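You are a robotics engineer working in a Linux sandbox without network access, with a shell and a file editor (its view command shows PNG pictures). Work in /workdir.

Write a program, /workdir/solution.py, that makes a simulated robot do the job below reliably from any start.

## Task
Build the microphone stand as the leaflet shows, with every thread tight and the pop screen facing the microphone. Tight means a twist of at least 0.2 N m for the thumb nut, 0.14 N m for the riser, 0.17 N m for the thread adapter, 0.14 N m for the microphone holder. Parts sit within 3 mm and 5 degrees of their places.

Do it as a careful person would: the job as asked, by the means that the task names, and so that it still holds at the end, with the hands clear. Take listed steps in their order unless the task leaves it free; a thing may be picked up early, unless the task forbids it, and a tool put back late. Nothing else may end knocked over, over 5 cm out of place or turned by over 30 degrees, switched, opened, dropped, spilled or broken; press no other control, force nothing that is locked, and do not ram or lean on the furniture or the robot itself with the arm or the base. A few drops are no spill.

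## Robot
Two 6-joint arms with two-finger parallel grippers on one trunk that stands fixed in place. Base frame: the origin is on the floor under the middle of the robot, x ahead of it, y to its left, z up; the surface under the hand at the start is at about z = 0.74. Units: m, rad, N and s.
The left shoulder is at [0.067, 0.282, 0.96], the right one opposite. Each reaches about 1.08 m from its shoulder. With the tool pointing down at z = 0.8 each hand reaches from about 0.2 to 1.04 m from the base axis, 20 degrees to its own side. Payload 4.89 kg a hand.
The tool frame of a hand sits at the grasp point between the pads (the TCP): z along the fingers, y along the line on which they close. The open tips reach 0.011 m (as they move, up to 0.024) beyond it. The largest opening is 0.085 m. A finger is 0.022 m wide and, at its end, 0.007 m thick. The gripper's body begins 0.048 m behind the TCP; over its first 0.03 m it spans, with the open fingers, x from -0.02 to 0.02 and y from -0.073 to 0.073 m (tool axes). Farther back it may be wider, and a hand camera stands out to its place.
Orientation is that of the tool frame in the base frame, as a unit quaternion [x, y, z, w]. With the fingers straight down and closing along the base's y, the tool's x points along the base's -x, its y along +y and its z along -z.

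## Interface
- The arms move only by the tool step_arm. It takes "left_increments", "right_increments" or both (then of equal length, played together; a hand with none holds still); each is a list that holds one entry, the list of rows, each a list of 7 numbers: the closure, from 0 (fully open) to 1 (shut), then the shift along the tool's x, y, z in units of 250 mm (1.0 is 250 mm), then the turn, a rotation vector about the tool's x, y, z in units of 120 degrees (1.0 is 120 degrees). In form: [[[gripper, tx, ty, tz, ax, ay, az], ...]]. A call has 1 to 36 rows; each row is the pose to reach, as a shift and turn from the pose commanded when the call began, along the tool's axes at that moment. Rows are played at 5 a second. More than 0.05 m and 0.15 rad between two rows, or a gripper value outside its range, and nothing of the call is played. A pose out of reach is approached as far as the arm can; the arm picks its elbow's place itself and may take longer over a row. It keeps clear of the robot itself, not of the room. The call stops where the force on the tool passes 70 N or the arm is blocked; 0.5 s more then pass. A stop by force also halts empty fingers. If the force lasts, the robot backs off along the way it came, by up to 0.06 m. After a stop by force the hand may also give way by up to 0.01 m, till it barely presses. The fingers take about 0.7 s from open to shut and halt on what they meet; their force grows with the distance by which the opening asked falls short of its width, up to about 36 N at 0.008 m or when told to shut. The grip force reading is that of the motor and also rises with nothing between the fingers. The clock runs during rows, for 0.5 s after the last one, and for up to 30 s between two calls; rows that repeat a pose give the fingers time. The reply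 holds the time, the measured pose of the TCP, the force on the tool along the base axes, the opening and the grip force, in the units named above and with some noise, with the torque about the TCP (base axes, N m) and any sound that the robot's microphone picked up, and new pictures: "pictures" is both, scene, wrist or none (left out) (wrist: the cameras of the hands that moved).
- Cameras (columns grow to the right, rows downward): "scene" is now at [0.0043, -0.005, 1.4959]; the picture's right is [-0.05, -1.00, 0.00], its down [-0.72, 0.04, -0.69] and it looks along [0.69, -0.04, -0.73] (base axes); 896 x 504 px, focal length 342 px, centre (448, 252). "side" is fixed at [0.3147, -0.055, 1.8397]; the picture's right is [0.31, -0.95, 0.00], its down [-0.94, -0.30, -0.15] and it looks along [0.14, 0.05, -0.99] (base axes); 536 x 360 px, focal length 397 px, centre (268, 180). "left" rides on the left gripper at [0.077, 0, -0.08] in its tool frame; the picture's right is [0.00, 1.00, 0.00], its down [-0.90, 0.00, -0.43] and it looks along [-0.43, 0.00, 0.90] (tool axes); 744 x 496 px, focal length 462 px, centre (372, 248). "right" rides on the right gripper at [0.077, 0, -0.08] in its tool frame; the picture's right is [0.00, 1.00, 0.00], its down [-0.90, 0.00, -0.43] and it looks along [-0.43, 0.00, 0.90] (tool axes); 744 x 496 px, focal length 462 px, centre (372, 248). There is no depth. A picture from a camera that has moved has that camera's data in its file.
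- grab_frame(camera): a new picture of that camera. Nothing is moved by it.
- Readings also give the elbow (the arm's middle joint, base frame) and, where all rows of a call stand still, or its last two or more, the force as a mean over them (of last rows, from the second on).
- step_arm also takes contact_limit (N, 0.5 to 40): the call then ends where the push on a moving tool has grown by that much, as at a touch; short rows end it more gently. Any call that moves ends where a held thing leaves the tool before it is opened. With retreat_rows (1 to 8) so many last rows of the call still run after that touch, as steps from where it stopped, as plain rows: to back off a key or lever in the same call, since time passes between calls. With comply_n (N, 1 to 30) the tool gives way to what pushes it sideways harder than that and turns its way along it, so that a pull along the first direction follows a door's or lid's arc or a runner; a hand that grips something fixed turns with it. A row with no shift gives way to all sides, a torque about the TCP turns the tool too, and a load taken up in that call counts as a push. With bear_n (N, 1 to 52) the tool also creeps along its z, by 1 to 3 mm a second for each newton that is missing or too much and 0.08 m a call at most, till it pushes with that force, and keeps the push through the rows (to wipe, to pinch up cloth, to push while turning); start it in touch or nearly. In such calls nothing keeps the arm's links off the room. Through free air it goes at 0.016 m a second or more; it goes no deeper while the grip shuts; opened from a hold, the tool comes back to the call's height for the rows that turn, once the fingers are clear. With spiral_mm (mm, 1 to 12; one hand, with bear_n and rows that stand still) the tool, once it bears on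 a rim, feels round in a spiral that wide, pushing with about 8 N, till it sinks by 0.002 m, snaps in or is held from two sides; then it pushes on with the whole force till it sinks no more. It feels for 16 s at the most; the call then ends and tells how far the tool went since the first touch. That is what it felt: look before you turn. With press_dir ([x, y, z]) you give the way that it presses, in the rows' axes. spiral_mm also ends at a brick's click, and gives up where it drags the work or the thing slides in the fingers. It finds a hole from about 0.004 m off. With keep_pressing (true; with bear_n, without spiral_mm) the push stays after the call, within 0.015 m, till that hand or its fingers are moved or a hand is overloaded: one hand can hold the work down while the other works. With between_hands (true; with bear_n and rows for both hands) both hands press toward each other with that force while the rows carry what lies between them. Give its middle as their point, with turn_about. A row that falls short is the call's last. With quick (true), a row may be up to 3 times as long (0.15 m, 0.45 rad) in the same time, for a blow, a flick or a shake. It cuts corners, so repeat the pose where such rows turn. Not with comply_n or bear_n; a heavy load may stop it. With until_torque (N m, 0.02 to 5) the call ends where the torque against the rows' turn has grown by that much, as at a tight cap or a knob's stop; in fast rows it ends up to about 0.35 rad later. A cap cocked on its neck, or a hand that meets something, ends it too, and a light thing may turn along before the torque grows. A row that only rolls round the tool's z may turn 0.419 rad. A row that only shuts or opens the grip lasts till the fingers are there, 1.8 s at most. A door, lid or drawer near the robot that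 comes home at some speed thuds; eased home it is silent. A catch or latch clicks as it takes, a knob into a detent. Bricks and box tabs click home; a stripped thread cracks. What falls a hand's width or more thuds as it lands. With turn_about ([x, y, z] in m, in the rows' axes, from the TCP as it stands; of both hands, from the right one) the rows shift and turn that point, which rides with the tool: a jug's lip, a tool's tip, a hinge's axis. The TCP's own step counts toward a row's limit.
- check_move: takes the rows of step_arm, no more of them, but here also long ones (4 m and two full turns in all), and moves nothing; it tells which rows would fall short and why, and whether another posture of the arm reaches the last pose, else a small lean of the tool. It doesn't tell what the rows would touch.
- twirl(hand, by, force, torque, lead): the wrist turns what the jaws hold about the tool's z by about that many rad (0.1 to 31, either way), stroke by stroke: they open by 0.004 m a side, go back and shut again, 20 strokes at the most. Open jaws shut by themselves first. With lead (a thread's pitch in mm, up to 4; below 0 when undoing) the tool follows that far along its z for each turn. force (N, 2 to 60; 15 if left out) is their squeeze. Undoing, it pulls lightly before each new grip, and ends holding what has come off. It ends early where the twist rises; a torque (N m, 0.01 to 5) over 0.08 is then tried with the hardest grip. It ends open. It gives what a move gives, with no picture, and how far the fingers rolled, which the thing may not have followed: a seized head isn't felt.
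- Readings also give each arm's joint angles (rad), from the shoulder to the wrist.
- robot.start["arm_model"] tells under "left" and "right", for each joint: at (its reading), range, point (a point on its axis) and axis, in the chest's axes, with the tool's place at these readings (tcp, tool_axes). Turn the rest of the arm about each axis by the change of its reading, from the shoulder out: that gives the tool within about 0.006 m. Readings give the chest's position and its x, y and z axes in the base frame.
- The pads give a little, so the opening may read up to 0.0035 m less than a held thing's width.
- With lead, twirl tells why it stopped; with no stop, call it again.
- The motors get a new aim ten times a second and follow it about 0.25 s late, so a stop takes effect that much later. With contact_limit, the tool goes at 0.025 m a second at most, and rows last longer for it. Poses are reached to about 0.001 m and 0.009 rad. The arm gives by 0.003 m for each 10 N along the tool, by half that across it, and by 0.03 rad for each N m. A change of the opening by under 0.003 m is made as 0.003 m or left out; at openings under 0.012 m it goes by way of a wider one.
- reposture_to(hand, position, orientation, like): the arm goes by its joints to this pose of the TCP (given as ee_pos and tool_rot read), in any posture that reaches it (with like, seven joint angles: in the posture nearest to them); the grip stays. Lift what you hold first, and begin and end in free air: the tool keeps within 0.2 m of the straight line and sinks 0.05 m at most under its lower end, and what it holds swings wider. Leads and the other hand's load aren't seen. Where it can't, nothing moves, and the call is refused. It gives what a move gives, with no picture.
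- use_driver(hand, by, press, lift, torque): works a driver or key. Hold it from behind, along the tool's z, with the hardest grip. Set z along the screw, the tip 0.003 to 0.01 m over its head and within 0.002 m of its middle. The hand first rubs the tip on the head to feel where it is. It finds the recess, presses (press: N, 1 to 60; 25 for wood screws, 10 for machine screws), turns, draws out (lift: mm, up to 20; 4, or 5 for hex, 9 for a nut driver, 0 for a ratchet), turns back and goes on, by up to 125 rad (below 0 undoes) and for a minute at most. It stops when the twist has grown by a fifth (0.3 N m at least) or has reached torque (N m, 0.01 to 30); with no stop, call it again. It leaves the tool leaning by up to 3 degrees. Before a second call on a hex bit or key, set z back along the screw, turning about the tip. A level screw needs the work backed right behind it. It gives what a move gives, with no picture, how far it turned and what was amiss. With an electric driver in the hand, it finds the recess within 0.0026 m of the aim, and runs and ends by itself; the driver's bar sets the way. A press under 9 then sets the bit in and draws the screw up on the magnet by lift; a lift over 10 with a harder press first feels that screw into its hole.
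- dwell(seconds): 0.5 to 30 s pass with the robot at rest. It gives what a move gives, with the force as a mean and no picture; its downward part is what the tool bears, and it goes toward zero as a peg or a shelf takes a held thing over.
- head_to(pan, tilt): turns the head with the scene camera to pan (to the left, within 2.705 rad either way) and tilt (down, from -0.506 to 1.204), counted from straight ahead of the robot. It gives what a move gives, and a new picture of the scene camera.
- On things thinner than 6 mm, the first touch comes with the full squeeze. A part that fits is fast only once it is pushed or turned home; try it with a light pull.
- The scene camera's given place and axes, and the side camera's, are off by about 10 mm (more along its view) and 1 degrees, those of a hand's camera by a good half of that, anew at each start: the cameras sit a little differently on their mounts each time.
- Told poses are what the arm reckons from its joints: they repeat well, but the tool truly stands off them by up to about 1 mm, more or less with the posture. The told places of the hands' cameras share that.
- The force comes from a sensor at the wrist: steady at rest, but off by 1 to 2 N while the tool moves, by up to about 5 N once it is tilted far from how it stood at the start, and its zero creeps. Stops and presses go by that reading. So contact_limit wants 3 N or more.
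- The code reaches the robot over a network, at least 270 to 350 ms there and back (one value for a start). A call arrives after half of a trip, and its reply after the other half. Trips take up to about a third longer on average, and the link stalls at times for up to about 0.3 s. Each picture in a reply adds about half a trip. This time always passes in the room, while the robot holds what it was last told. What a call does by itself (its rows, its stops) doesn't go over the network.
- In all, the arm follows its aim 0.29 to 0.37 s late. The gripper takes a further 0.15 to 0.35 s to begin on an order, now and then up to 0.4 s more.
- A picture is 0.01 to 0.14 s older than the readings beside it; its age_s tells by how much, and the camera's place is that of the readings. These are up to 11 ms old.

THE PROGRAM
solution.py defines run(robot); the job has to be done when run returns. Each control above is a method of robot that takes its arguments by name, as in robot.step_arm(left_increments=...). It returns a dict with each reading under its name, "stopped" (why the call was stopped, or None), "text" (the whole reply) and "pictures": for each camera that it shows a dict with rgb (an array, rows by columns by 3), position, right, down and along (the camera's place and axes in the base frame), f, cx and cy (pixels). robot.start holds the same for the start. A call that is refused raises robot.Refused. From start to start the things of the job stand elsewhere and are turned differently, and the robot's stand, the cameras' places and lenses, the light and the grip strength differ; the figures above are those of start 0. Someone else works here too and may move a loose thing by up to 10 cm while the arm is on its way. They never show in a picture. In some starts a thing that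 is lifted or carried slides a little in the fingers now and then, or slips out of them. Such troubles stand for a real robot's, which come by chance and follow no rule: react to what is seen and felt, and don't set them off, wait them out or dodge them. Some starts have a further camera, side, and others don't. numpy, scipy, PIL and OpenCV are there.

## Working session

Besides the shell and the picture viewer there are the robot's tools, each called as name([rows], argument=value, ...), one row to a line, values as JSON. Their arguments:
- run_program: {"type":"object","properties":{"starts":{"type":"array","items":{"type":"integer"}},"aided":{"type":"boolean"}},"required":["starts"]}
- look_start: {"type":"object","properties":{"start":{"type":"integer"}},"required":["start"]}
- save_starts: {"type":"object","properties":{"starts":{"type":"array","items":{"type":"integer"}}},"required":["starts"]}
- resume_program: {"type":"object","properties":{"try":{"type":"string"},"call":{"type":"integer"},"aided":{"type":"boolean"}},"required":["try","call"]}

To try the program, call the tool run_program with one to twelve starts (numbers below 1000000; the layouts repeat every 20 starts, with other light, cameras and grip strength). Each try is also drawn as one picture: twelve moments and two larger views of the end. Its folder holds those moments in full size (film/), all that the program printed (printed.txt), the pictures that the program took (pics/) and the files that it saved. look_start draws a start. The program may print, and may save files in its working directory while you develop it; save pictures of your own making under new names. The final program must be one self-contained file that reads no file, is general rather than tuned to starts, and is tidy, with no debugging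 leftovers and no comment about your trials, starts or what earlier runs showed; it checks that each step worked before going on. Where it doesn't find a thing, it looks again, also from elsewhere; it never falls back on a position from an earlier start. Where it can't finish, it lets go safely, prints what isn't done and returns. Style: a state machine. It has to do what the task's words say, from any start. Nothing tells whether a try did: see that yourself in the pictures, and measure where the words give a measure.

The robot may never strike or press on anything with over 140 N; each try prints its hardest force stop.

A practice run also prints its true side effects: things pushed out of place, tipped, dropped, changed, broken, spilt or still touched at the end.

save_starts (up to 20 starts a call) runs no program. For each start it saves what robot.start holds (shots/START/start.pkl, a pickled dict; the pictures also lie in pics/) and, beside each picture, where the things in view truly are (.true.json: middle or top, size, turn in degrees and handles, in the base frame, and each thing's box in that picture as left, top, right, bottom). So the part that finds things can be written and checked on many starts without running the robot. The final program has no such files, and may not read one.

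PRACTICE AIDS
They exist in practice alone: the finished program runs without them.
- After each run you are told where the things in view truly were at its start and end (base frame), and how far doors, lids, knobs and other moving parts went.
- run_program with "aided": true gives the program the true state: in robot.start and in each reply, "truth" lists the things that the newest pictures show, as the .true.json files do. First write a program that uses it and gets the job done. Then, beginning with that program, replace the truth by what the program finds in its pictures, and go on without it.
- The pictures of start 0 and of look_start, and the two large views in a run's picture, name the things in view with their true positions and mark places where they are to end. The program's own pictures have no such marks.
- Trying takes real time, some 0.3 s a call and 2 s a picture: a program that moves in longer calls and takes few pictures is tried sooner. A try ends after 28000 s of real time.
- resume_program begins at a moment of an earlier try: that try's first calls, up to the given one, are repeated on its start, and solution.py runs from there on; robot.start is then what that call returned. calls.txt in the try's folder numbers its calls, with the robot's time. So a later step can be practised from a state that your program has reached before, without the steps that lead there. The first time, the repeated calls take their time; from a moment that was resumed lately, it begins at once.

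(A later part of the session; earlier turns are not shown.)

```bash
cd /workdir && cat src/g_job.py
```

```text
# ------------------------------------------------------------------------------------------------
# The job
# ------------------------------------------------------------------------------------------------

WORK_AREA = np.array([0.62, 0.0, 0.74])
OVERVIEWS = [(0.40, 0.28), (0.50, 0.24), (0.34, 0.20)]
SURVEY_ROLLS = [(2.4, 1.2, -0.35), (1.8, 0.45, -1.1)]
MOST_TRIES = 14  # grips and troubles for one step


class State(Enum):
    SET_UP = auto()
    CHOOSE = auto()
    SEARCH = auto()
    PICK = auto()
    SET_DOWN = auto()
    MOUNT = auto()
    TIGHTEN = auto()
    VERIFY = auto()
    RECOVER = auto()
    FINISH = auto()
    END = auto()


class Job:
    """The state machine. Each state's method returns the next state, or raises Trouble."""

    def __init__(self, robot):
        self.arms = [Arm(robot, name) for name in ("left", "right")]
        for arm, other in zip(self.arms, self.arms[::-1]):
            arm.keep_out = other.linkage.hull(other.park)
        self.arm = self.arms[0]  # the one at work; the other is parked
        self.scene = None
        self.grip = None
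        self.leads = []  # places to look at before the next grip
        self.searched = 0  # places looked at in search of this step's part
        self.surveys = 0
        self.tries = 0
        self.carries = 0  # troubles with the part that is in the hand
        self.rise = None  # how far above its seat this step's part is, once it is let go there
        self.turned = 0.0  # how far it has been screwed on
        self.tight = False  # whether its thread has taken the torque

    def run(self):
        state = State.SET_UP
        while state is not State.END:
            try:
                state = getattr(self, state.name.lower())()
            except Trouble as trouble:
                print(f"{state.name.lower()}: {trouble}")
                self.tries += 1
                state = State.RECOVER if self.tries < MOST_TRIES else State.FINISH

    @property
    def step(self):
        return STEPS[self.scene.done]

    # Ways of moving and looking

    def use(self, arm):
        if arm is not self.arm:
            self.go(self.arm.park, picture=False)
            self.arm = arm

    def go(self, goal, opening=None, picture=True):
        """Takes the working hand to a pose by a clear way, setting its fingers before it comes down."""
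        arm = self.arm
        way = Space(self.scene, arm).route(arm.aim, goal, arm.gap, arm.load)
        if opening is not None and abs(opening - arm.opening) > 2 * MM:
            arm.travel(*way[:-1])
            arm.grip(opening)
            way = way[-1:]
        arm.travel(*way, picture=picture)

    def look_around(self, centre):
        """Views of a place from above, with the hand turned in different ways."""
        arm, views = self.arm, []
        space, home = Space(self.scene, arm), np.array([0.5, 0.1 * arm.linkage.side, 0])
        hang = arm.load.skin[:, 2].max() if arm.load else 0.0
        position = np.r_[centre[:2], self.scene.bench.height + 0.3 + max(hang - 0.05, 0)]
        self.surveys += 1
        for roll in SURVEY_ROLLS[self.surveys > 2 and self.surveys % 2]:
            for pull in np.arange(0, 0.25, 0.04):
                tool = arm.linkage.tool(position + unit(home - centre * [1, 1, 0]) * pull, -UP, -arm.linkage.side * roll)
                tool = tool.shifted(tool.R[:, 0] * 0.09)
                if space.room(tool, FULL_OPENING, arm.load) > 8 * MM:
                    self.go(tool, None if arm.load else FULL_OPENING)
                    views.append(arm.view())
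                    break
        return views

    def search_places(self):
        """Where to look for a part that is missing, the likeliest places first."""
        scene = self.scene
        trays = [scene.fixtures[kind].pose.p for kind in TRAYS]
        if self.step.kind not in ("bush", "plate", "washer", "nut"):
            trays.reverse()
        xs, ys = [np.linspace(low + 0.15, high - 0.15, count)
                  for low, high, count in zip(scene.bench.low, scene.bench.high, (2, 4))]
        spread = [np.array([x, y, scene.bench.height]) for x, y in product(xs, ys)]
        return [trays[0], scene.base.pose.p, trays[1], trays[0]] + sorted(spread, key=lambda p: norm(p - trays[0]))

    def calibrate_arm(self, near):
        """Calibrates the working hand's camera on the base; returns the base and the highest view of it."""
        arm, views = self.arm, []
        side, twist = arm.linkage.side, (self.tries % 3) * 20 * DEG
        for height, yaw, back in ((0.32, 0, 0.03), (0.15, -100 * side, 0.01), (0.13, 0, 0.01), (0.15, 100 * side, 0.01)):
            yaw = yaw * DEG + twist
            arm.travel(Pose(near + UP * height - level(yaw) * back, turn(UP * yaw) @ TOOL_DOWN), picture=True)
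            views.append(arm.view())
        base = calibrate(views, near)
        if base is None:
            raise Trouble(f"the {arm.name} camera can't be calibrated on the base")
        arm.travel(Pose([*arm.aim.p[:2], near[2] + 0.35], arm.aim.R), arm.park)
        return base, views[0]

    # The states

    def set_up(self):
        """Looks over the bench, calibrates the cameras and finds what stays in place."""
        overviews, (x, y) = [], OVERVIEWS[self.tries % len(OVERVIEWS)]
        for self.arm in self.arms:
            arm = self.arm
            arm.opening = FULL_OPENING
            arm.travel(Pose([*arm.aim.p[:2], max(arm.aim.p[2], 1.1)], arm.aim.R),
                       Pose([x, y * arm.linkage.side, arm.park.p[2]], TOOL_DOWN), picture=True)
            overviews.append(arm.view())
            arm.camera.balance(overviews[-1].rgb)
            arm.travel(arm.park)
        base = find_base(overviews, WORK_AREA, (0.3, 0.3))
        if base is None:
            raise Trouble("the base isn't to be seen")
        high_views = list(overviews)
        for self.arm in self.arms:
            base, view = self.calibrate_arm(np.r_[base.pose.p[:2], WORK_AREA[2]])
            high_views.append(view)
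        for view in high_views:
            view.mask_hand()
        centre = base.pose.p
        fixtures = {kind: find_tray(overviews, kind, centre + EY * 0.26 * side, (0.2, 0.15))
                    for kind, side in zip(TRAYS, (1, -1))}
        fixtures["leaflet"] = find_leaflet(high_views, centre + EX * 0.25, (0.2, 0.25))
        for kind, thing in fixtures.items():
            if thing is None:
                raise Trouble(f"the {kind} isn't to be seen")
        self.scene = Scene(find_bench(overviews, centre), base, fixtures)
        self.leads, self.tries = [fixtures[kind].pose.p for kind in reversed(TRAYS)], 0
        return State.CHOOSE

    def choose(self):
        """Decides whether to look or to grip next, and plans the grip."""
        scene = self.scene
        if scene.done == len(STEPS) or self.tries >= MOST_TRIES:
            return State.FINISH
        if self.leads:
            return State.SEARCH
        absent = all(thing.kind != self.step.kind for thing in scene.loose)
        if absent or (scene.missing and scene.done == 0 and self.searched < 3):
            places = self.search_places()
            if self.searched >= len(places):
                print(f"no {self.step.kind} is to be seen")
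                return State.FINISH
            self.leads.append(places[self.searched])
            self.searched += 1
            return State.SEARCH
        plan = plan_step(scene, self.arms, self.step)
        if plan is None:
            self.leads += [thing.middle for thing in scene.loose if thing.kind == self.step.kind][:1]
            raise Trouble(f"there is no clear way to grip a {self.step.kind}")
        self.use(plan[0])
        self.grip = plan[1]
        self.tries += 1
        return State.PICK

    def search(self):
        """Surveys the next place of interest."""
        centre = self.leads.pop(0)
        if abs(centre[1]) > 0.12:
            self.use(self.arms[int(centre[1] < 0)])
        views = self.look_around(centre)
        if len(views) > 1:
            self.scene.take_in(views, centre)
        return State.CHOOSE

    def pick(self):
        """Looks at the part from close by, grips it and lifts it."""
        arm, grip, scene = self.arm, self.grip, self.scene
        thing, arm.part = grip.thing, grip.part
        self.go(grip.tool.shifted(-grip.tool.z * grip.standoff), grip.opening)
        expected = thing.middle
        if not scene.sight_loose(arm.view(), thing):
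            scene.loose.remove(thing)
            raise Trouble(f"the {thing.kind} isn't where it was seen")
        if norm(thing.middle - expected) > 3 * MM:
            return State.CHOOSE
        tool = grip.tool
        hover = tool.shifted(-tool.z * grip.standoff)
        scene.failed.append(tool)
        if arm.feel(hover, tool) and (tool.p - arm.pose.p) @ tool.z > min(3, 0.3 * grip.part.band[1]) * MM:
            arm.feel(hover, limit=15)
            raise Trouble(f"the fingers met something on their way to the {thing.kind}")
        arm.squeeze()
        if not arm.holds():
            arm.grip(grip.opening)
            arm.feel(hover, limit=15)
            raise Trouble(f"the fingers didn't close on the {thing.kind}")
        scene.loose.remove(thing)
        x, _, z = arm.pose.to_local(thing.pose.p)
        arm.load, self.carries = Thing(thing.kind, Pose([x, grip.hold.p[1], z], grip.hold.R)), 0
        if arm.feel(arm.aim.shifted(UP * 0.03), limit=15, pace=5 * MM):
            self.let_go(grip.opening - grip.part.width * MM)
            arm.feel(hover, limit=15)
            raise Trouble(f"the {thing.kind} is stuck")
        scene.failed.pop()
        return State.MOUNT if grip.place is None else State.SET_DOWN

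    def let_go(self, play, fall=False):
        """Opens the fingers and notes where the part should be, so that the arms keep clear of it till it is seen."""
        arm, scene = self.arm, self.scene
        thing = Thing(arm.load.kind, arm.aim @ arm.load.pose, 0.9)
        arm.release(play)
        if thing.kind == self.step.kind and norm((thing.pose.p - scene.seated(self.step).pose.p)[:2]) < 5 * MM:
            self.rise = 0.0
            return
        drop = (thing.skin[:, 2] - scene.floor(thing.skin)).min()
        if fall or drop < 3 * MM:
            thing.pose = thing.pose.shifted(-UP * drop)
            thing.standing = abs(thing.pose.z[2]) > np.cos(3 * DEG) and thing.kind != "pop screen"
        scene.loose.append(thing)
        self.leads.append(thing.middle)

    def insert(self, tool, entry):
        """Slides the load down onto or into its place; returns whether it went there."""
        arm = self.arm
        slim = arm.load.kind == "pop screen"
        for radius in np.array([0, 2, 3, 3.5] if slim else [0]) * MM:
            if radius:
                arm.seek(radius)
            arm.feel(tool, limit=4 if slim else 12, pace=3 * MM if slim else 4 * MM)
            if (arm.pose.p - tool.p)[2] < entry - 5 * MM:
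                return True
        return False

    def set_down(self):
        """Puts the part in the hand down at a free place, upright if it can."""
        arm, place, scene = self.arm, self.grip.place, self.scene
        kind = arm.load.kind
        grip = Grip(Thing(kind, arm.aim @ arm.load.pose), arm.part, arm.load.pose, (arm.part.width + 14) * MM)
        if place is None or self.carries:
            space = Space(scene, arm)
            place = plan_place(space, grip, free_spots(space, grip.thing))[1]
        if place is None:
            raise Trouble(f"there is no place for the {kind}")
        self.go((place @ arm.load.pose.inverse()).shifted(UP * 0.03))
        view = arm.view()
        arm.load = sight_load(view, arm.load)
        if kind == "pop screen" and place.tilt < 45 * DEG:
            scene.sight_block(view, Thing(kind, view.tool @ arm.load.pose))
            tool = Pose(scene.in_block(0).p, place.R) @ arm.load.pose.inverse()
            arm.feel(tool.shifted(UP * 0.022))
            if not self.insert(tool, 17 * MM):
                raise Trouble("the pop screen didn't go into its block")
        else:
            tool = place @ arm.load.pose.inverse()
            if not arm.feel(tool.shifted(UP * 0.025), tool.shifted(UP * 0.008)):
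                arm.feel(tool.shifted(-UP * 0.003), limit=4, pace=1.5 * MM)
        self.let_go(14 * MM)
        arm.travel(arm.aim.shifted(-arm.aim.z * grip.standoff), pace=0.012)
        return State.CHOOSE

    def line_up(self, hover):
        """Brings the part in the hand over its seat by sight; returns the hand's pose with the part seated."""
        arm, scene = self.arm, self.scene
        goal = plan_mount(Space(scene, arm), self.step, arm.load.pose, arm.linkage.roll(arm.aim))[1]
        if goal is None:
            self.carries += 3
            raise Trouble(f"the {self.step.kind} can't be mounted from this grip")
        on_base = scene.base.pose.inverse() @ goal
        self.go((goal @ arm.load.pose.inverse()).shifted(hover), picture=not arm.part.ease)
        if arm.part.ease:
            arm.squeeze(arm.part.ease)
        for _ in range(3):
            view = arm.view()
            if not scene.sight_base([view], [Thing(arm.load.kind, view.tool @ arm.load.pose)]):
                scene.sight_base(self.look_around(scene.base.pose.p), search=True)
                raise Trouble("the base wasn't where it was seen")
            arm.load = sight_load(view, arm.load)
            tool = scene.base.pose @ on_base @ arm.load.pose.inverse()
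            miss = arm.aim.inverse() @ tool.shifted(hover)
            if norm(miss.p) < 3 * MM and norm(turn_vector(miss.R)) < 0.03:
                break
            arm.travel(tool.shifted(hover), pace=0.01, picture=True)
        return tool

    def mount(self):
        """Lowers the part onto its seat, or starts it on its thread, and lets go."""
        arm, step = self.arm, self.step
        part, entry = PARTS[step.kind], step.entry * MM
        tool = self.line_up(UP * (entry + 14 * MM))
        seat = self.scene.seated(step).pose.p
        if arm.feel(tool.shifted(UP * (entry + 8 * MM))):
            raise Trouble(f"something is in the way of the {step.kind}")
        if part.torque:
            touched = arm.feel(tool, limit=4, pace=2.5 * MM)
            if touched:
                arm.screw(seat, FIRST_TURN)
            entered = touched and arm.is_held_down()
        else:
            tips = (tool.p + tool.z * tip_reach(arm.gap) - seat)[2]
            entered = self.insert(tool.shifted(UP * max(0.3 * MM, 0.5 * MM - tips)), entry)
        if not entered:
            raise Trouble(f"the {step.kind} didn't go onto its place")
        self.rise, self.turned, self.tight = min((arm.pose.p - tool.p)[2], entry), FIRST_TURN, False
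        arm.release(9 * MM)
        return State.TIGHTEN if part.torque else State.VERIFY

    def tighten(self):
        """Takes the part squarely on its thread's axis and screws it tight."""
        arm, step = self.arm, self.step
        part = arm.part = PARTS[step.kind]
        height = self.rise + part.tips[0] * MM + tip_reach(part.width * MM)
        tool = arm.linkage.tool(self.scene.seated(step).pose.p + UP * height, -UP, arm.linkage.roll(arm.aim))
        if norm(tool.p - arm.aim.p) > 15 * MM:
            self.go(tool.shifted(UP * 0.05), (part.width + 9) * MM, picture=False)
        if arm.feel(tool) and norm(tool.p - arm.pose.p) > 2 * MM:
            raise Trouble(f"the fingers met something on their way to the {step.kind}")
        for _ in range(4):
            rolled, self.tight = arm.twirl()
            self.turned += rolled
            if self.tight:
                return State.VERIFY
        raise Trouble(f"the {step.kind} doesn't get tight")

    def verify(self):
        """Checks by sight that the part is on its seat, and by its turns that a thread is home."""
        arm, step, scene = self.arm, self.step, self.scene
        part, seated, views = PARTS[step.kind], scene.seated(step), []
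        height = seated.skin[:, 2].max() + max(self.rise, 0) + 0.045
        arm.travel(Pose([*arm.aim.p[:2], max(height, arm.aim.p[2])], arm.aim.R), pace=0.015, picture=True)
        for roll in (None, 0.0, -1.8, 1.8):
            if roll is not None:
                self.go(arm.linkage.tool(np.r_[seated.pose.p[:2], height + 0.03], -UP, roll))
            views.append(arm.view())
            scene.sight_base(views[-1:], [seated])
            rise = scene.sight_seated(views[-2:], step)
            if rise is not None and (abs(rise) < 0.6 * SEATED or len(views) > 2):
                break
        all_turns = self.tight and self.turned * part.pitch > 0.8 * 2 * np.pi * step.entry
        self.rise = 0.0 if rise is None and all_turns else rise
        if self.rise is None:
            self.leads.append(scene.base.pose.p)
            raise Trouble(f"the {step.kind} isn't on its place")
        if part.torque and not (self.tight and self.rise < (SEATED if all_turns else 0.5 * SEATED)):
            self.tries += 1
            return State.TIGHTEN if self.tries < MOST_TRIES else State.FINISH
        rise, self.rise, self.turned, self.tight = self.rise, None, 0.0, False
        if rise > SEATED:
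            scene.loose.append(Thing(step.kind, seated.pose.shifted(UP * rise), 0.6, standing=True))
            return State.CHOOSE
        scene.done += 1
        scene.failed.clear()
        self.tries = self.searched = 0
        return State.CHOOSE

    def recover(self):
        """Gets the hand clear after a trouble, and goes on from what it finds."""
        arm = self.arm
        place = arm.aim.p
        if arm.load and not arm.holds():
            self.let_go(9 * MM, fall=True)
        elif not arm.load and arm.opening < arm.gap - 2 * MM:
            arm.grip(arm.gap + 9 * MM)
        if self.scene is None:
            return State.SET_UP
        if self.rise is not None:
            return State.VERIFY
        arm.feel(Space(self.scene, arm).raised(arm.aim, place[2] + 0.03), limit=15)
        if arm.load:
            self.carries += 1
            arm.squeeze()
            return State.MOUNT if self.grip.place is None and self.carries < 3 else State.SET_DOWN
        if not self.leads:
            self.leads.append(place)
        return State.CHOOSE

    def finish(self):
        """Lets go of what is held, parks the arms and tells what isn't done."""
        arm = self.arm
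        for action in (self.set_down, self.lower_load, self.park):
            try:
                if arm.load or action == self.park:
                    action()
            except Trouble as trouble:
                print(f"finish: {trouble}")
        left = STEPS[self.scene.done if self.scene else 0:]
        print("not mounted: " + ", ".join(step.kind for step in left) if left else "the stand is built")
        return State.END

    def lower_load(self):
        """Lowers the load where it is till it touches, and lets go of it."""
        arm = self.arm
        if arm.holds():
            arm.feel(Pose([*arm.aim.p[:2], self.scene.bench.height + 0.02], arm.aim.R), limit=4)
        arm.release(14 * MM)

    def park(self):
        arm = self.arm
        if arm.opening < arm.gap - 2 * MM:
            arm.grip(arm.gap + 9 * MM)
        if self.scene:
            self.go(arm.park, picture=False)
        else:
            arm.travel(Pose([*arm.aim.p[:2], max(arm.aim.p[2], 1.1)], arm.aim.R), arm.park)


def run(robot):
    Job(robot).run()
```

```bash
cd /workdir && cat src/b_parts.py src/b_tool.py src/e_arms.py
```

```text
# ------------------------------------------------------------------------------------------------
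# The kit, drawn in millimetres
# ------------------------------------------------------------------------------------------------

STUD_ANGLES = np.array([-30, 90, 210]) * DEG
STUDS = [level(angle) * 54 for angle in STUD_ANGLES]
SOCKET = np.array([0, -60, 0])  # for the pop screen, on the base
BLOCK = np.array([85, 30, 9])  # for the pop screen, on its tray
TRAY_HEIGHT = 9 * MM
POST_HEIGHT = 16 * MM
BASE_HEIGHT = 20 * MM
ON_EDGE = turn(EX * np.pi / 2)


def at(x, y, z=0):
    return Pose(np.array([x, y, z]) * MM)


def rectangle(x0, x1, y0, y1):
    return np.array([(x1, y1), (x0, y1), (x0, y0), (x1, y0)])


def ring_shape(outer, inner, height, chamfer, lead):
    return Shape(Lathe([(inner + lead, 0), (outer - chamfer, 0), (outer, chamfer), (outer, height - chamfer),
                        (outer - chamfer, height), (inner + lead, height), (inner, height - lead), (inner, lead)]))


def socket():
    return Prism(square(18.8, SOCKET[:2]), 19, 36, [square(7.9, SOCKET[:2])])


def base_shape():
    disc = Lathe([(0, 2), (77.9, 2), (77.9, 16), (74, 19.9), (0, 19.9)])
    studs = [Lathe([(0, 19), (3.9, 19), (3.9, 61.6), (2.7, 62.8), (0, 62.8)], at(*stud)) for stud in STUDS]
    return Shape(disc, *studs, socket(), spacing=2 * MM)


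def plate_shape():
    arm, hub = 12.1, 22.1
    root = np.arcsin(arm / hub)
    rim = []
    for angle, stud in zip(STUD_ANGLES, STUDS):
        rim.append(circle(arm, stud[:2], angle - np.pi / 2, angle + np.pi / 2, 16))
        rim.append(circle(hub, (0, 0), angle + root, angle + 120 * DEG - root, 8))
    boss = Lathe([(0, 5), (12.9, 5), (12.9, 19.2), (11.9, 20.2), (3.9, 20.2), (3.9, 26.9), (2.7, 28.1), (0, 28.1)])
    return Shape(Prism(np.concatenate(rim), 0, 6, [circle(4.5, stud[:2], count=20) for stud in STUDS]), boss)


def pop_screen_shape():
    rod = Lathe([(0, 17), (2.9, 17), (2.9, 59.5), (5.8, 59.5), (6.8, 60.5), (6.8, 94), (5.8, 95), (2.9, 95),
                 (2.9, 165), (0, 165)])
    disc = Lathe([(0, -1), (30.5, -1), (30.5, -3), (33, -3), (33.9, -2.1), (33.9, 2.1), (33, 3), (30.5, 3), (30.5, 1),
                  (0, 1)], Pose(UP * 198 * MM, ON_EDGE))
    return Shape(Prism(square(7.4), 0, 18), rod, disc, spacing=1.8 * MM)


def peg(x, y, radius, height):
    return Lathe([(0, 8), (radius, 8), (radius, 8.4 + height), (radius - 0.6, 9 + height), (0, 9 + height)], at(x, y))


def post(x, y):
    return Lathe([(0, 8), (8, 8), (8, 16), (3.4, 16), (3.4, 19.4), (2.8, 20), (0, 20)], at(x, y))


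def washer_tray_shape():
    pegs = [peg(x, y, 3.2, 6) for x in (-105, -50, 5) for y in (-95, -40, 90)]
    posts = [post(x, 25) for x in (-105, -50, 5)] + [post(*(level(a * DEG)[:2] * 54 + [70, 0])) for a in (0, 120, 240)]
    return Shape(Prism(rectangle(-135, 135, -130, 130), 0, 9), *pegs, *posts, spacing=2 * MM)


def tray_block():
    return Prism(square(18.3, BLOCK[:2]), 8, 26.2, [square(8, BLOCK[:2])])


def collar_tray_shape():
    pegs = [peg(-95, -70, 3.8, 7), peg(-95, 70, 3.8, 7), peg(-20, 70, 6.7, 6), post(-95, 0)]
    cup = Lathe([(12.8, 8), (18.8, 8), (18.8, 24), (17.8, 25), (12.8, 25)], at(-20, 0))
    return Shape(Prism(rectangle(-135, 135, -110, 110), 0, 9), *pegs, cup, tray_block(), spacing=2 * MM)


SHAPES = {
    "base": base_shape(),
    "socket": Shape(socket()),
    "block": Shape(tray_block()),
    "bush": ring_shape(11, 4.4, 12.1, 1.3, 1.3),
    "plate": plate_shape(),
    "washer": ring_shape(12, 4.4, 4, 0.5, 0.5),
    "nut": Shape(Lathe([(4.1, 0), (8.3, 0), (8.3, 4.6), (13.1, 4.6), (13.6, 5.1), (13.6, 14.5), (13.1, 15), (4.1, 15)])),
    "riser": Shape(Lathe([(4, 0), (11, 0), (11, 7), (11.3, 8), (11.3, 30), (11, 31), (11, 37.8), (4.6, 37.8),
                          (4.6, 50.6), (3.2, 52), (0, 52), (0, 12), (4, 12)])),
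    "collar": ring_shape(14.9, 5.2, 5.2, 0.8, 1),
    "adapter": Shape(Lathe([(4.8, 0), (10.5, 0), (11.2, 0.7), (11.2, 17), (10.2, 18), (7.8, 18), (7.8, 23.8), (6.5, 25.1),
                            (0, 25.1), (0, 12), (4.8, 12)])),
    "holder": Shape(Lathe([(8, 0), (12.3, 0), (12.3, 8.3), (16, 14), (16, 36.8), (13.6, 36.8), (12.4, 35.6),
                           (12.4, 13.7), (0, 13.7), (0, 10), (8, 10)])),
    "microphone": Shape(Lathe([(0, 0), (11.8, 0), (11.8, 54), (17, 67.6), (17, 89.8), (13.6, 96.2), (0, 99)]),
                        spacing=2 * MM),
    "windscreen": Shape(Lathe([(17, 0), (23.8, 0), (24.8, 1), (24.8, 29.3), (20.7, 37), (12.6, 42.5), (0, 44), (0, 29),
                               (17, 29)]), spacing=2 * MM),
    "pop screen": pop_screen_shape(),
    "washer tray": washer_tray_shape(),
    "collar tray": collar_tray_shape(),
    "leaflet": Shape(Prism(rectangle(0, 297, -210, 210), -4, 0, frame=Pose(UP * 4 * MM, turn(-EY * 61 * DEG))),
                     Prism(rectangle(5, 150, -210, 210), 0, 4), spacing=5 * MM),
}


@dataclass(frozen=True)
class Part:
    """How a kind of part looks and is handled, in millimetres."""

    tone: str
    width: float  # between the fingers
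    band: tuple  # the heights between which it has that width
    tips: tuple  # heights of the finger tips for a grip from above, best first
    reversible: bool = False
    torque: float = 0.0  # N m to which its thread is tightened
    pitch: float = 0.0
    squeeze: float = 8  # how far the opening asked falls short of its width
    ease: float = 0  # how far the grip is eased for mounting, so that its hole stays round
    symmetry: int = 24  # how many of its turns about the upright are tried; all are alike


PARTS = {
    "bush": Part("red", 22, (1.3, 10.8), (3, 5, 7), reversible=True, ease=6),
    "plate": Part("grey", 26, (7, 19), (8, 11, 14), symmetry=3),
    "washer": Part("grey", 24, (0.5, 3.5), (-1.5, 0.8), reversible=True),
    "nut": Part("brass", 27, (5, 14.5), (4, 6.5, 9), torque=0.3, pitch=1.25),
    "riser": Part("grey", 22.6, (8, 30), (14, 19, 24), torque=0.22, pitch=1.25),
    "collar": Part("blue", 30, (0.8, 4.4), (-1.5, 0.8), reversible=True),
    "adapter": Part("brass", 22.4, (1, 17), (4, 7, 10), torque=0.26, pitch=1.59),
    "holder": Part("grey", 32, (14, 36.8), (15, 20, 26), torque=0.22, pitch=0.94),
    "microphone": Part("grey", 34, (67.6, 89.8), (66, 72, 78)),
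    "windscreen": Part("blue", 50, (1, 29), (12, 16, 20), squeeze=5),
    "pop screen": Part("grey", 6.5, (164, 232), (210, 198), symmetry=2),
}
POP_BY_SLEEVE = Part("grey", 13.6, (61, 94), ())


@dataclass(frozen=True, eq=False)
class Step:
    """One part of the leaflet's steps, in millimetres."""

    kind: str
    seat: np.ndarray  # where its underside ends up, in the frame of the base
    entry: float  # how far above its seat it meets what it goes on


def on_studs(kind, height, entry):
    return [Step(kind, stud + UP * height, entry) for stud in STUDS]


STEPS = [
    *on_studs("bush", 20, 43),
    Step("plate", UP * 32, 31),
    *on_studs("bush", 38, 25),
    *on_studs("washer", 50, 13),
    *on_studs("nut", 54, 7.5),
    Step("riser", UP * 52, 4.9),
    Step("collar", UP * 90, 14),
    Step("adapter", UP * 95, 4.8),
    Step("holder", UP * 113, 2.8),
    Step("microphone", UP * 127.3, 23),
    Step("windscreen", UP * 197, 29),
    Step("pop screen", SOCKET + UP * 20, 16),
]


# ------------------------------------------------------------------------------------------------
# The gripper's outline
# ------------------------------------------------------------------------------------------------

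FULL_OPENING = 85.2 * MM
CAMERA_IN_TOOL = Pose([0.077, 0, -0.08], turn(-EY * 25.46 * DEG) @ turn(UP * 90 * DEG))


def tip_reach(gap):
    """How far the finger tips reach beyond the TCP at this opening."""
    return np.sqrt((57.5 * MM) ** 2 - (gap / 2 - 5.7 * MM) ** 2) - 33 * MM


def gripper_boxes(gap):
    """Low and high corners, in the tool frame, of boxes that enclose the hand; the pads come first."""
    half, tip = gap / 2 / MM, tip_reach(gap) / MM
    finger = [((-6.5, half, tip - 10), (6.5, half + 7.5, tip)),
              ((-11, half, tip - 38), (11, half + 7.5, tip - 1.5)),
              ((-9, half + 5, tip - 40), (9, half + 17, tip - 11)),
              ((-21, half, tip - 62), (21, half + 34, tip - 36))]
    boxes = []
    for low, high in finger:
        boxes += [(low, high), ((low[0], -high[1], low[2]), (high[0], -low[1], high[2]))]
    span = 66 + half / 4
    boxes += [((-12, -half - 47, -60), (12, half + 47, -38)), ((-24, -span, -100), (24, span, -46)),
              ((-58, -43, -150), (45, 43, -78)), ((40, -26, -128), (108, 26, -66))]
    return np.array(boxes) * MM


def box_corners(boxes):
    return np.stack([boxes[:, picks, (0, 1, 2)] for picks in product((0, 1), repeat=3)], 1)


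def box_distances(boxes, points):
    """For each box, the signed distance to the nearest of the points."""
    along = np.ascontiguousarray(points.T)
    excess = np.maximum(boxes[:, 0, :, None] - along, along - boxes[:, 1, :, None])
    outside = np.sqrt((np.maximum(excess, 0) ** 2).sum(1))
    return (outside + np.minimum(excess.max(1), 0)).min(1, initial=np.inf)


def segment_distance(a, b, points):
    share = np.clip((points - a) @ (b - a) / ((b - a) @ (b - a)), 0, 1)
    return norm(points - a - share[:, None] * (b - a)).min(initial=np.inf)


def pads_shape():
    """The ends of the open fingers, in the tool frame."""
    tip, half = tip_reach(FULL_OPENING) / MM, FULL_OPENING / 2 / MM
    face = np.concatenate([[(11, tip - 13)], circle(4.85, (6.15, tip - 4.85), 0, np.pi / 2, 5),
                           circle(4.85, (-6.15, tip - 4.85), np.pi / 2, np.pi, 5), [(-11, tip - 13)]])
    shape = Shape(*[Prism(face, *sorted(side * np.array([half + 0.1, half + 6.6])), frame=Pose(R=ON_EDGE))
                    for side in (-1, 1)], spacing=MM)
    shape.creases = shape.creases[shape.creases[:, 0, 2] > (tip - 11) * MM]
    return shape


SHAPES["pads"] = pads_shape()

# ------------------------------------------------------------------------------------------------
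# The arms
# ------------------------------------------------------------------------------------------------

ROLL_LIMIT = 2.85
FIRST_TURN = 2.9  # by which a thread is started before the fingers let go of it


class Trouble(Exception):
    """A move or a step didn't go as planned."""


class Linkage:
    """Where an arm's links are for a pose of its tool, with the elbow up and the wrist above the hand."""

    def __init__(self, model, chest, side):
        points = np.array(model["point"]) + chest
        self.side, self.shoulder = side, points[0]
        across = np.array(model["axis"][1])
        self.upper = norm(np.cross(points[3] - points[1], across))
        self.fore = norm(np.cross(points[4] - points[3], across))
        self.offset = abs((points[5] - points[0]) @ across)
        self.wrist = norm(points[5] - points[4])
        self.neck = abs((points[6] - points[5]) @ model["axis"][5])
        self.hand = abs((np.array(model["tcp"]) + chest - points[5]) @ model["axis"][6])

    def wrist_axes(self, position, pointing):
        """The wrist's centre, the elbow's axis and the direction from which the hand's roll is counted."""
        centre = position - pointing * self.hand
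        out = centre - self.shoulder
        azimuth = heading(out) + self.side * np.arcsin(self.offset / max(norm(out[:2]), self.offset))
        across = level(azimuth + np.pi / 2)
        return centre, across, unit(np.cross(pointing, across))

    def roll(self, tool):
        zero = self.wrist_axes(tool.p, tool.z)[2]
        return np.arctan2(np.cross(zero, -tool.R[:, 0]) @ tool.z, zero @ -tool.R[:, 0])

    def tool(self, position, pointing, roll):
        x = -turn(pointing * roll) @ self.wrist_axes(position, pointing)[2]
        return Pose(position, np.c_[x, np.cross(pointing, x), pointing])

    def links(self, tool):
        """The arm as capsules (end, end, radius) from the hand up, or None where it can't take the pose."""
        centre, across, zero = self.wrist_axes(tool.p, tool.z)
        outward = across * self.side
        second = centre - zero * self.neck
        first = second + outward * self.wrist
        line = first - self.shoulder - outward * (self.wrist - self.offset)
        span = norm(line)
        if not 0.24 < span < 0.992 * (self.upper + self.fore) or abs(tool.z @ across) > 0.9:
            return None
        along = (span ** 2 + self.upper ** 2 - self.fore ** 2) / (2 * span)
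        elbow = self.shoulder + unit(line) * along + np.cross(unit(line), across) * np.sqrt(self.upper ** 2 - along ** 2)
        return [(tool.p - tool.z * 0.18, centre - tool.z * 0.025, 0.052),
                (centre, second - zero * 0.025, 0.052),
                (second, first + outward * 0.04, 0.056),
                (first, elbow, 0.054),
                (elbow + outward * 0.01, elbow - outward * 0.16, 0.068),
                (elbow - outward * self.offset, self.shoulder - outward * self.offset, 0.066)]

    def hull(self, tool):
        """Points on the surface of the arm and of its open hand."""
        ways = unit(np.array([way for way in product((-1.0, 0, 1), repeat=3) if any(way)]))
        rings = [centre + ways * radius for a, b, radius in self.links(tool)
                 for centre in np.linspace(a, b, 2 + int(norm(b - a) / 0.06))]
        return np.concatenate(rings + [tool.to_world(box_corners(gripper_boxes(FULL_OPENING)).reshape(-1, 3))])

    def between(self, start, goal, shares):
        """Poses on the straight way from start to goal, rolling the way that the wrist allows."""
        rolls = self.roll(start), self.roll(goal)
        return [self.tool(start.p + (goal.p - start.p) * s, unit(start.z + (goal.z - start.z) * s),
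                          rolls[0] + (rolls[1] - rolls[0]) * s) for s in shares]

    def distance(self, start, goal):
        """The shift and the turn on the way from start to goal."""
        poses = self.between(start, goal, np.linspace(0, 1, 5))
        return norm(goal.p - start.p), sum(norm(turn_vector(a.R.T @ b.R)) for a, b in zip(poses, poses[1:]))


class Arm:
    """One arm with its gripper and camera."""

    ROWS_PER_CALL = 34

    def __init__(self, robot, name):
        self.robot, self.name = robot, name
        side = 1 if name == "left" else -1
        self.linkage = Linkage(robot.start["arm_model"][name], np.array(robot.start["chest position"]), side)
        self.park = self.linkage.tool(np.array([0.3, 0.32 * side, 1.2]), -UP, 0.0)
        self.keep_out = np.zeros((0, 3))  # the other arm in its park
        self.camera = Camera()
        self.reply = robot.start
        self.bias = np.zeros(3)  # of the position read, from the one that goes with the pictures
        self.aim = self.pose
        self.opening = self.gap
        self.load = None  # the part held, in the tool frame
        self.part = None  # how it is held

    def reading(self, name):
        return self.reply[f"{self.name}_{name}"]

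    @property
    def pose(self):
        return Pose(self.reading("ee_pos") - self.bias, Rotation.from_quat(self.reading("tool_rot")).as_matrix())

    @property
    def gap(self):
        return self.reading("finger_gap")

    def holds(self):
        """Whether the fingers, told to close, have halted on the part; an eased grip doesn't tell."""
        eased = self.part.width - self.opening / MM < 3
        return eased or (self.opening + MM < self.gap and -4.5 < self.gap / MM - self.part.width < 2)

    def call(self, control, **arguments):
        try:
            self.reply = getattr(self.robot, control)(**arguments)
        except self.robot.Refused as refusal:
            raise Trouble(f"the {self.name} arm refused a move: {refusal}") from refusal
        return self.reply["stopped"]

    def play(self, poses, pictures="none", **options):
        """Plays one call of rows; returns why it was stopped, if it was."""
        closure = float(np.clip(1 - self.opening / FULL_OPENING, 0, 1))
        steps = [self.aim.inverse() @ pose for pose in poses]
        rows = [[closure, *(step.p / 0.25).tolist(), *(turn_vector(step.R) / (120 * DEG)).tolist()] for step in steps]
        stopped = self.call("step_arm", pictures=pictures, **{f"{self.name}_increments": [rows]}, **options)
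        self.aim = self.pose if stopped else poses[-1]
        if self.load and not self.holds():
            raise Trouble(f"the {self.load.kind} has slipped out of the fingers")
        return stopped

    def follow(self, waypoints, pace, repeats, picture=False, **options):
        """Plays eased straight moves whose longest step is pace; returns why they were stopped, if they were."""
        rows = []
        for start, goal in zip([self.aim, *waypoints], waypoints):
            shift, rotation = self.linkage.distance(start, goal)
            count = int(np.ceil(1.3 * max(shift / pace, rotation / 0.13))) + (shift > 2 * MM or rotation > 0.01)
            time = np.arange(1, count + 1) / max(count, 1)
            rows += self.linkage.between(start, goal, time - 0.3 * np.sin(2 * np.pi * time) / (2 * np.pi))
        rows += [waypoints[-1]] * repeats
        stopped = None
        while rows and not stopped:
            turns = np.cumsum([norm(turn_vector(a.R.T @ b.R)) for a, b in zip([self.aim] + rows, rows)])
            count = min(self.ROWS_PER_CALL, int(np.searchsorted(turns, 2.9)))
            batch, rows = rows[:count], rows[count:]
            stopped = self.play(batch, "wrist" if picture and not rows else "none", **options)
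        return stopped

    def travel(self, *waypoints, pace=0.044, picture=False):
        """Moves through free air."""
        stopped = self.follow(waypoints, pace, 2 if picture else 1, picture)
        if stopped:
            raise Trouble(f"the {self.name} arm was stopped: {stopped}")
        miss = self.aim.inverse() @ self.pose
        if norm(miss.p) > 2.5 * MM or norm(turn_vector(miss.R)) > 0.015:
            self.aim = self.pose
            if norm(miss.p) > 15 * MM or norm(turn_vector(miss.R)) > 0.06:
                raise Trouble(f"the {self.name} arm fell short of its goal")

    def feel(self, *waypoints, limit=5.0, pace=4 * MM):
        """Moves slowly; returns whether it stopped at a touch."""
        return bool(self.follow(waypoints, pace, 1, contact_limit=limit))

    def grip(self, opening):
        self.opening = float(np.clip(opening, 0, FULL_OPENING))
        self.play([self.aim] * 3)

    def squeeze(self, ease=0):
        self.grip((self.part.width - self.part.squeeze + ease) * MM)

    def release(self, play):
        """Lets go of the load, opening this much wider than it is."""
        self.load = None
        self.grip(self.part.width * MM + play)

    def seek(self, radius):
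        """Bears down lightly and circles, so that the foot of the load can sink into a hole nearby."""
        start, foot = self.aim, (self.aim @ self.load.pose).p
        rows = [start.turned(turn(UP * 0.05 * np.sin(5 * np.pi * s)), foot).shifted(level(8 * np.pi * s) * radius * s)
                for s in np.linspace(0, 1, 33)]
        self.play(rows + [start] * 2, bear_n=max(2.0 + self.reading("force")[2], 1.0), press_dir=(-start.R[2]).tolist())
        self.aim = Pose([*start.p[:2], self.pose.p[2]], start.R)

    def screw(self, axis, angle):
        """Turns the hand clockwise about an upright axis, bearing on it lightly and following a thread."""
        start = self.aim.shifted(-UP * 0.5 * MM)
        angles = np.r_[np.linspace(0, angle, int(angle / 0.12) + 2), angle]
        lead = -UP * self.part.pitch * MM / (2 * np.pi)
        self.play([start.turned(turn(-UP * a), axis).shifted(lead * a) for a in angles], until_torque=0.1)

    def is_held_down(self):
        """Tries a light pull."""
        start, height = self.aim, self.pose.p[2]
        self.play([start.shifted(UP * 2 * MM)] * 3)
        rise = self.pose.p[2] - height
        self.play([start])
        return rise < 0.8 * MM

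    def twirl(self):
        """Screws on, stroke by stroke; returns how far the fingers rolled and whether the torque was reached."""
        stopped = self.call("twirl", hand=self.name, by=20.0, lead=self.part.pitch, torque=self.part.torque)
        self.aim, self.opening = self.pose, self.gap
        return self.reply["fingers rolled"], "torque asked" in (stopped or "")

    def view(self):
        """The picture that came with the last move, or else a new one; the hand must be at rest in free air."""
        if self.name not in (self.reply.get("pictures") or {}):
            self.play([self.aim] * 2, "wrist")
        view = View(self.reply["pictures"][self.name], self.camera, self.gap)
        self.bias, self.aim = self.reading("ee_pos") - view.tool.p, view.tool
        return view
```

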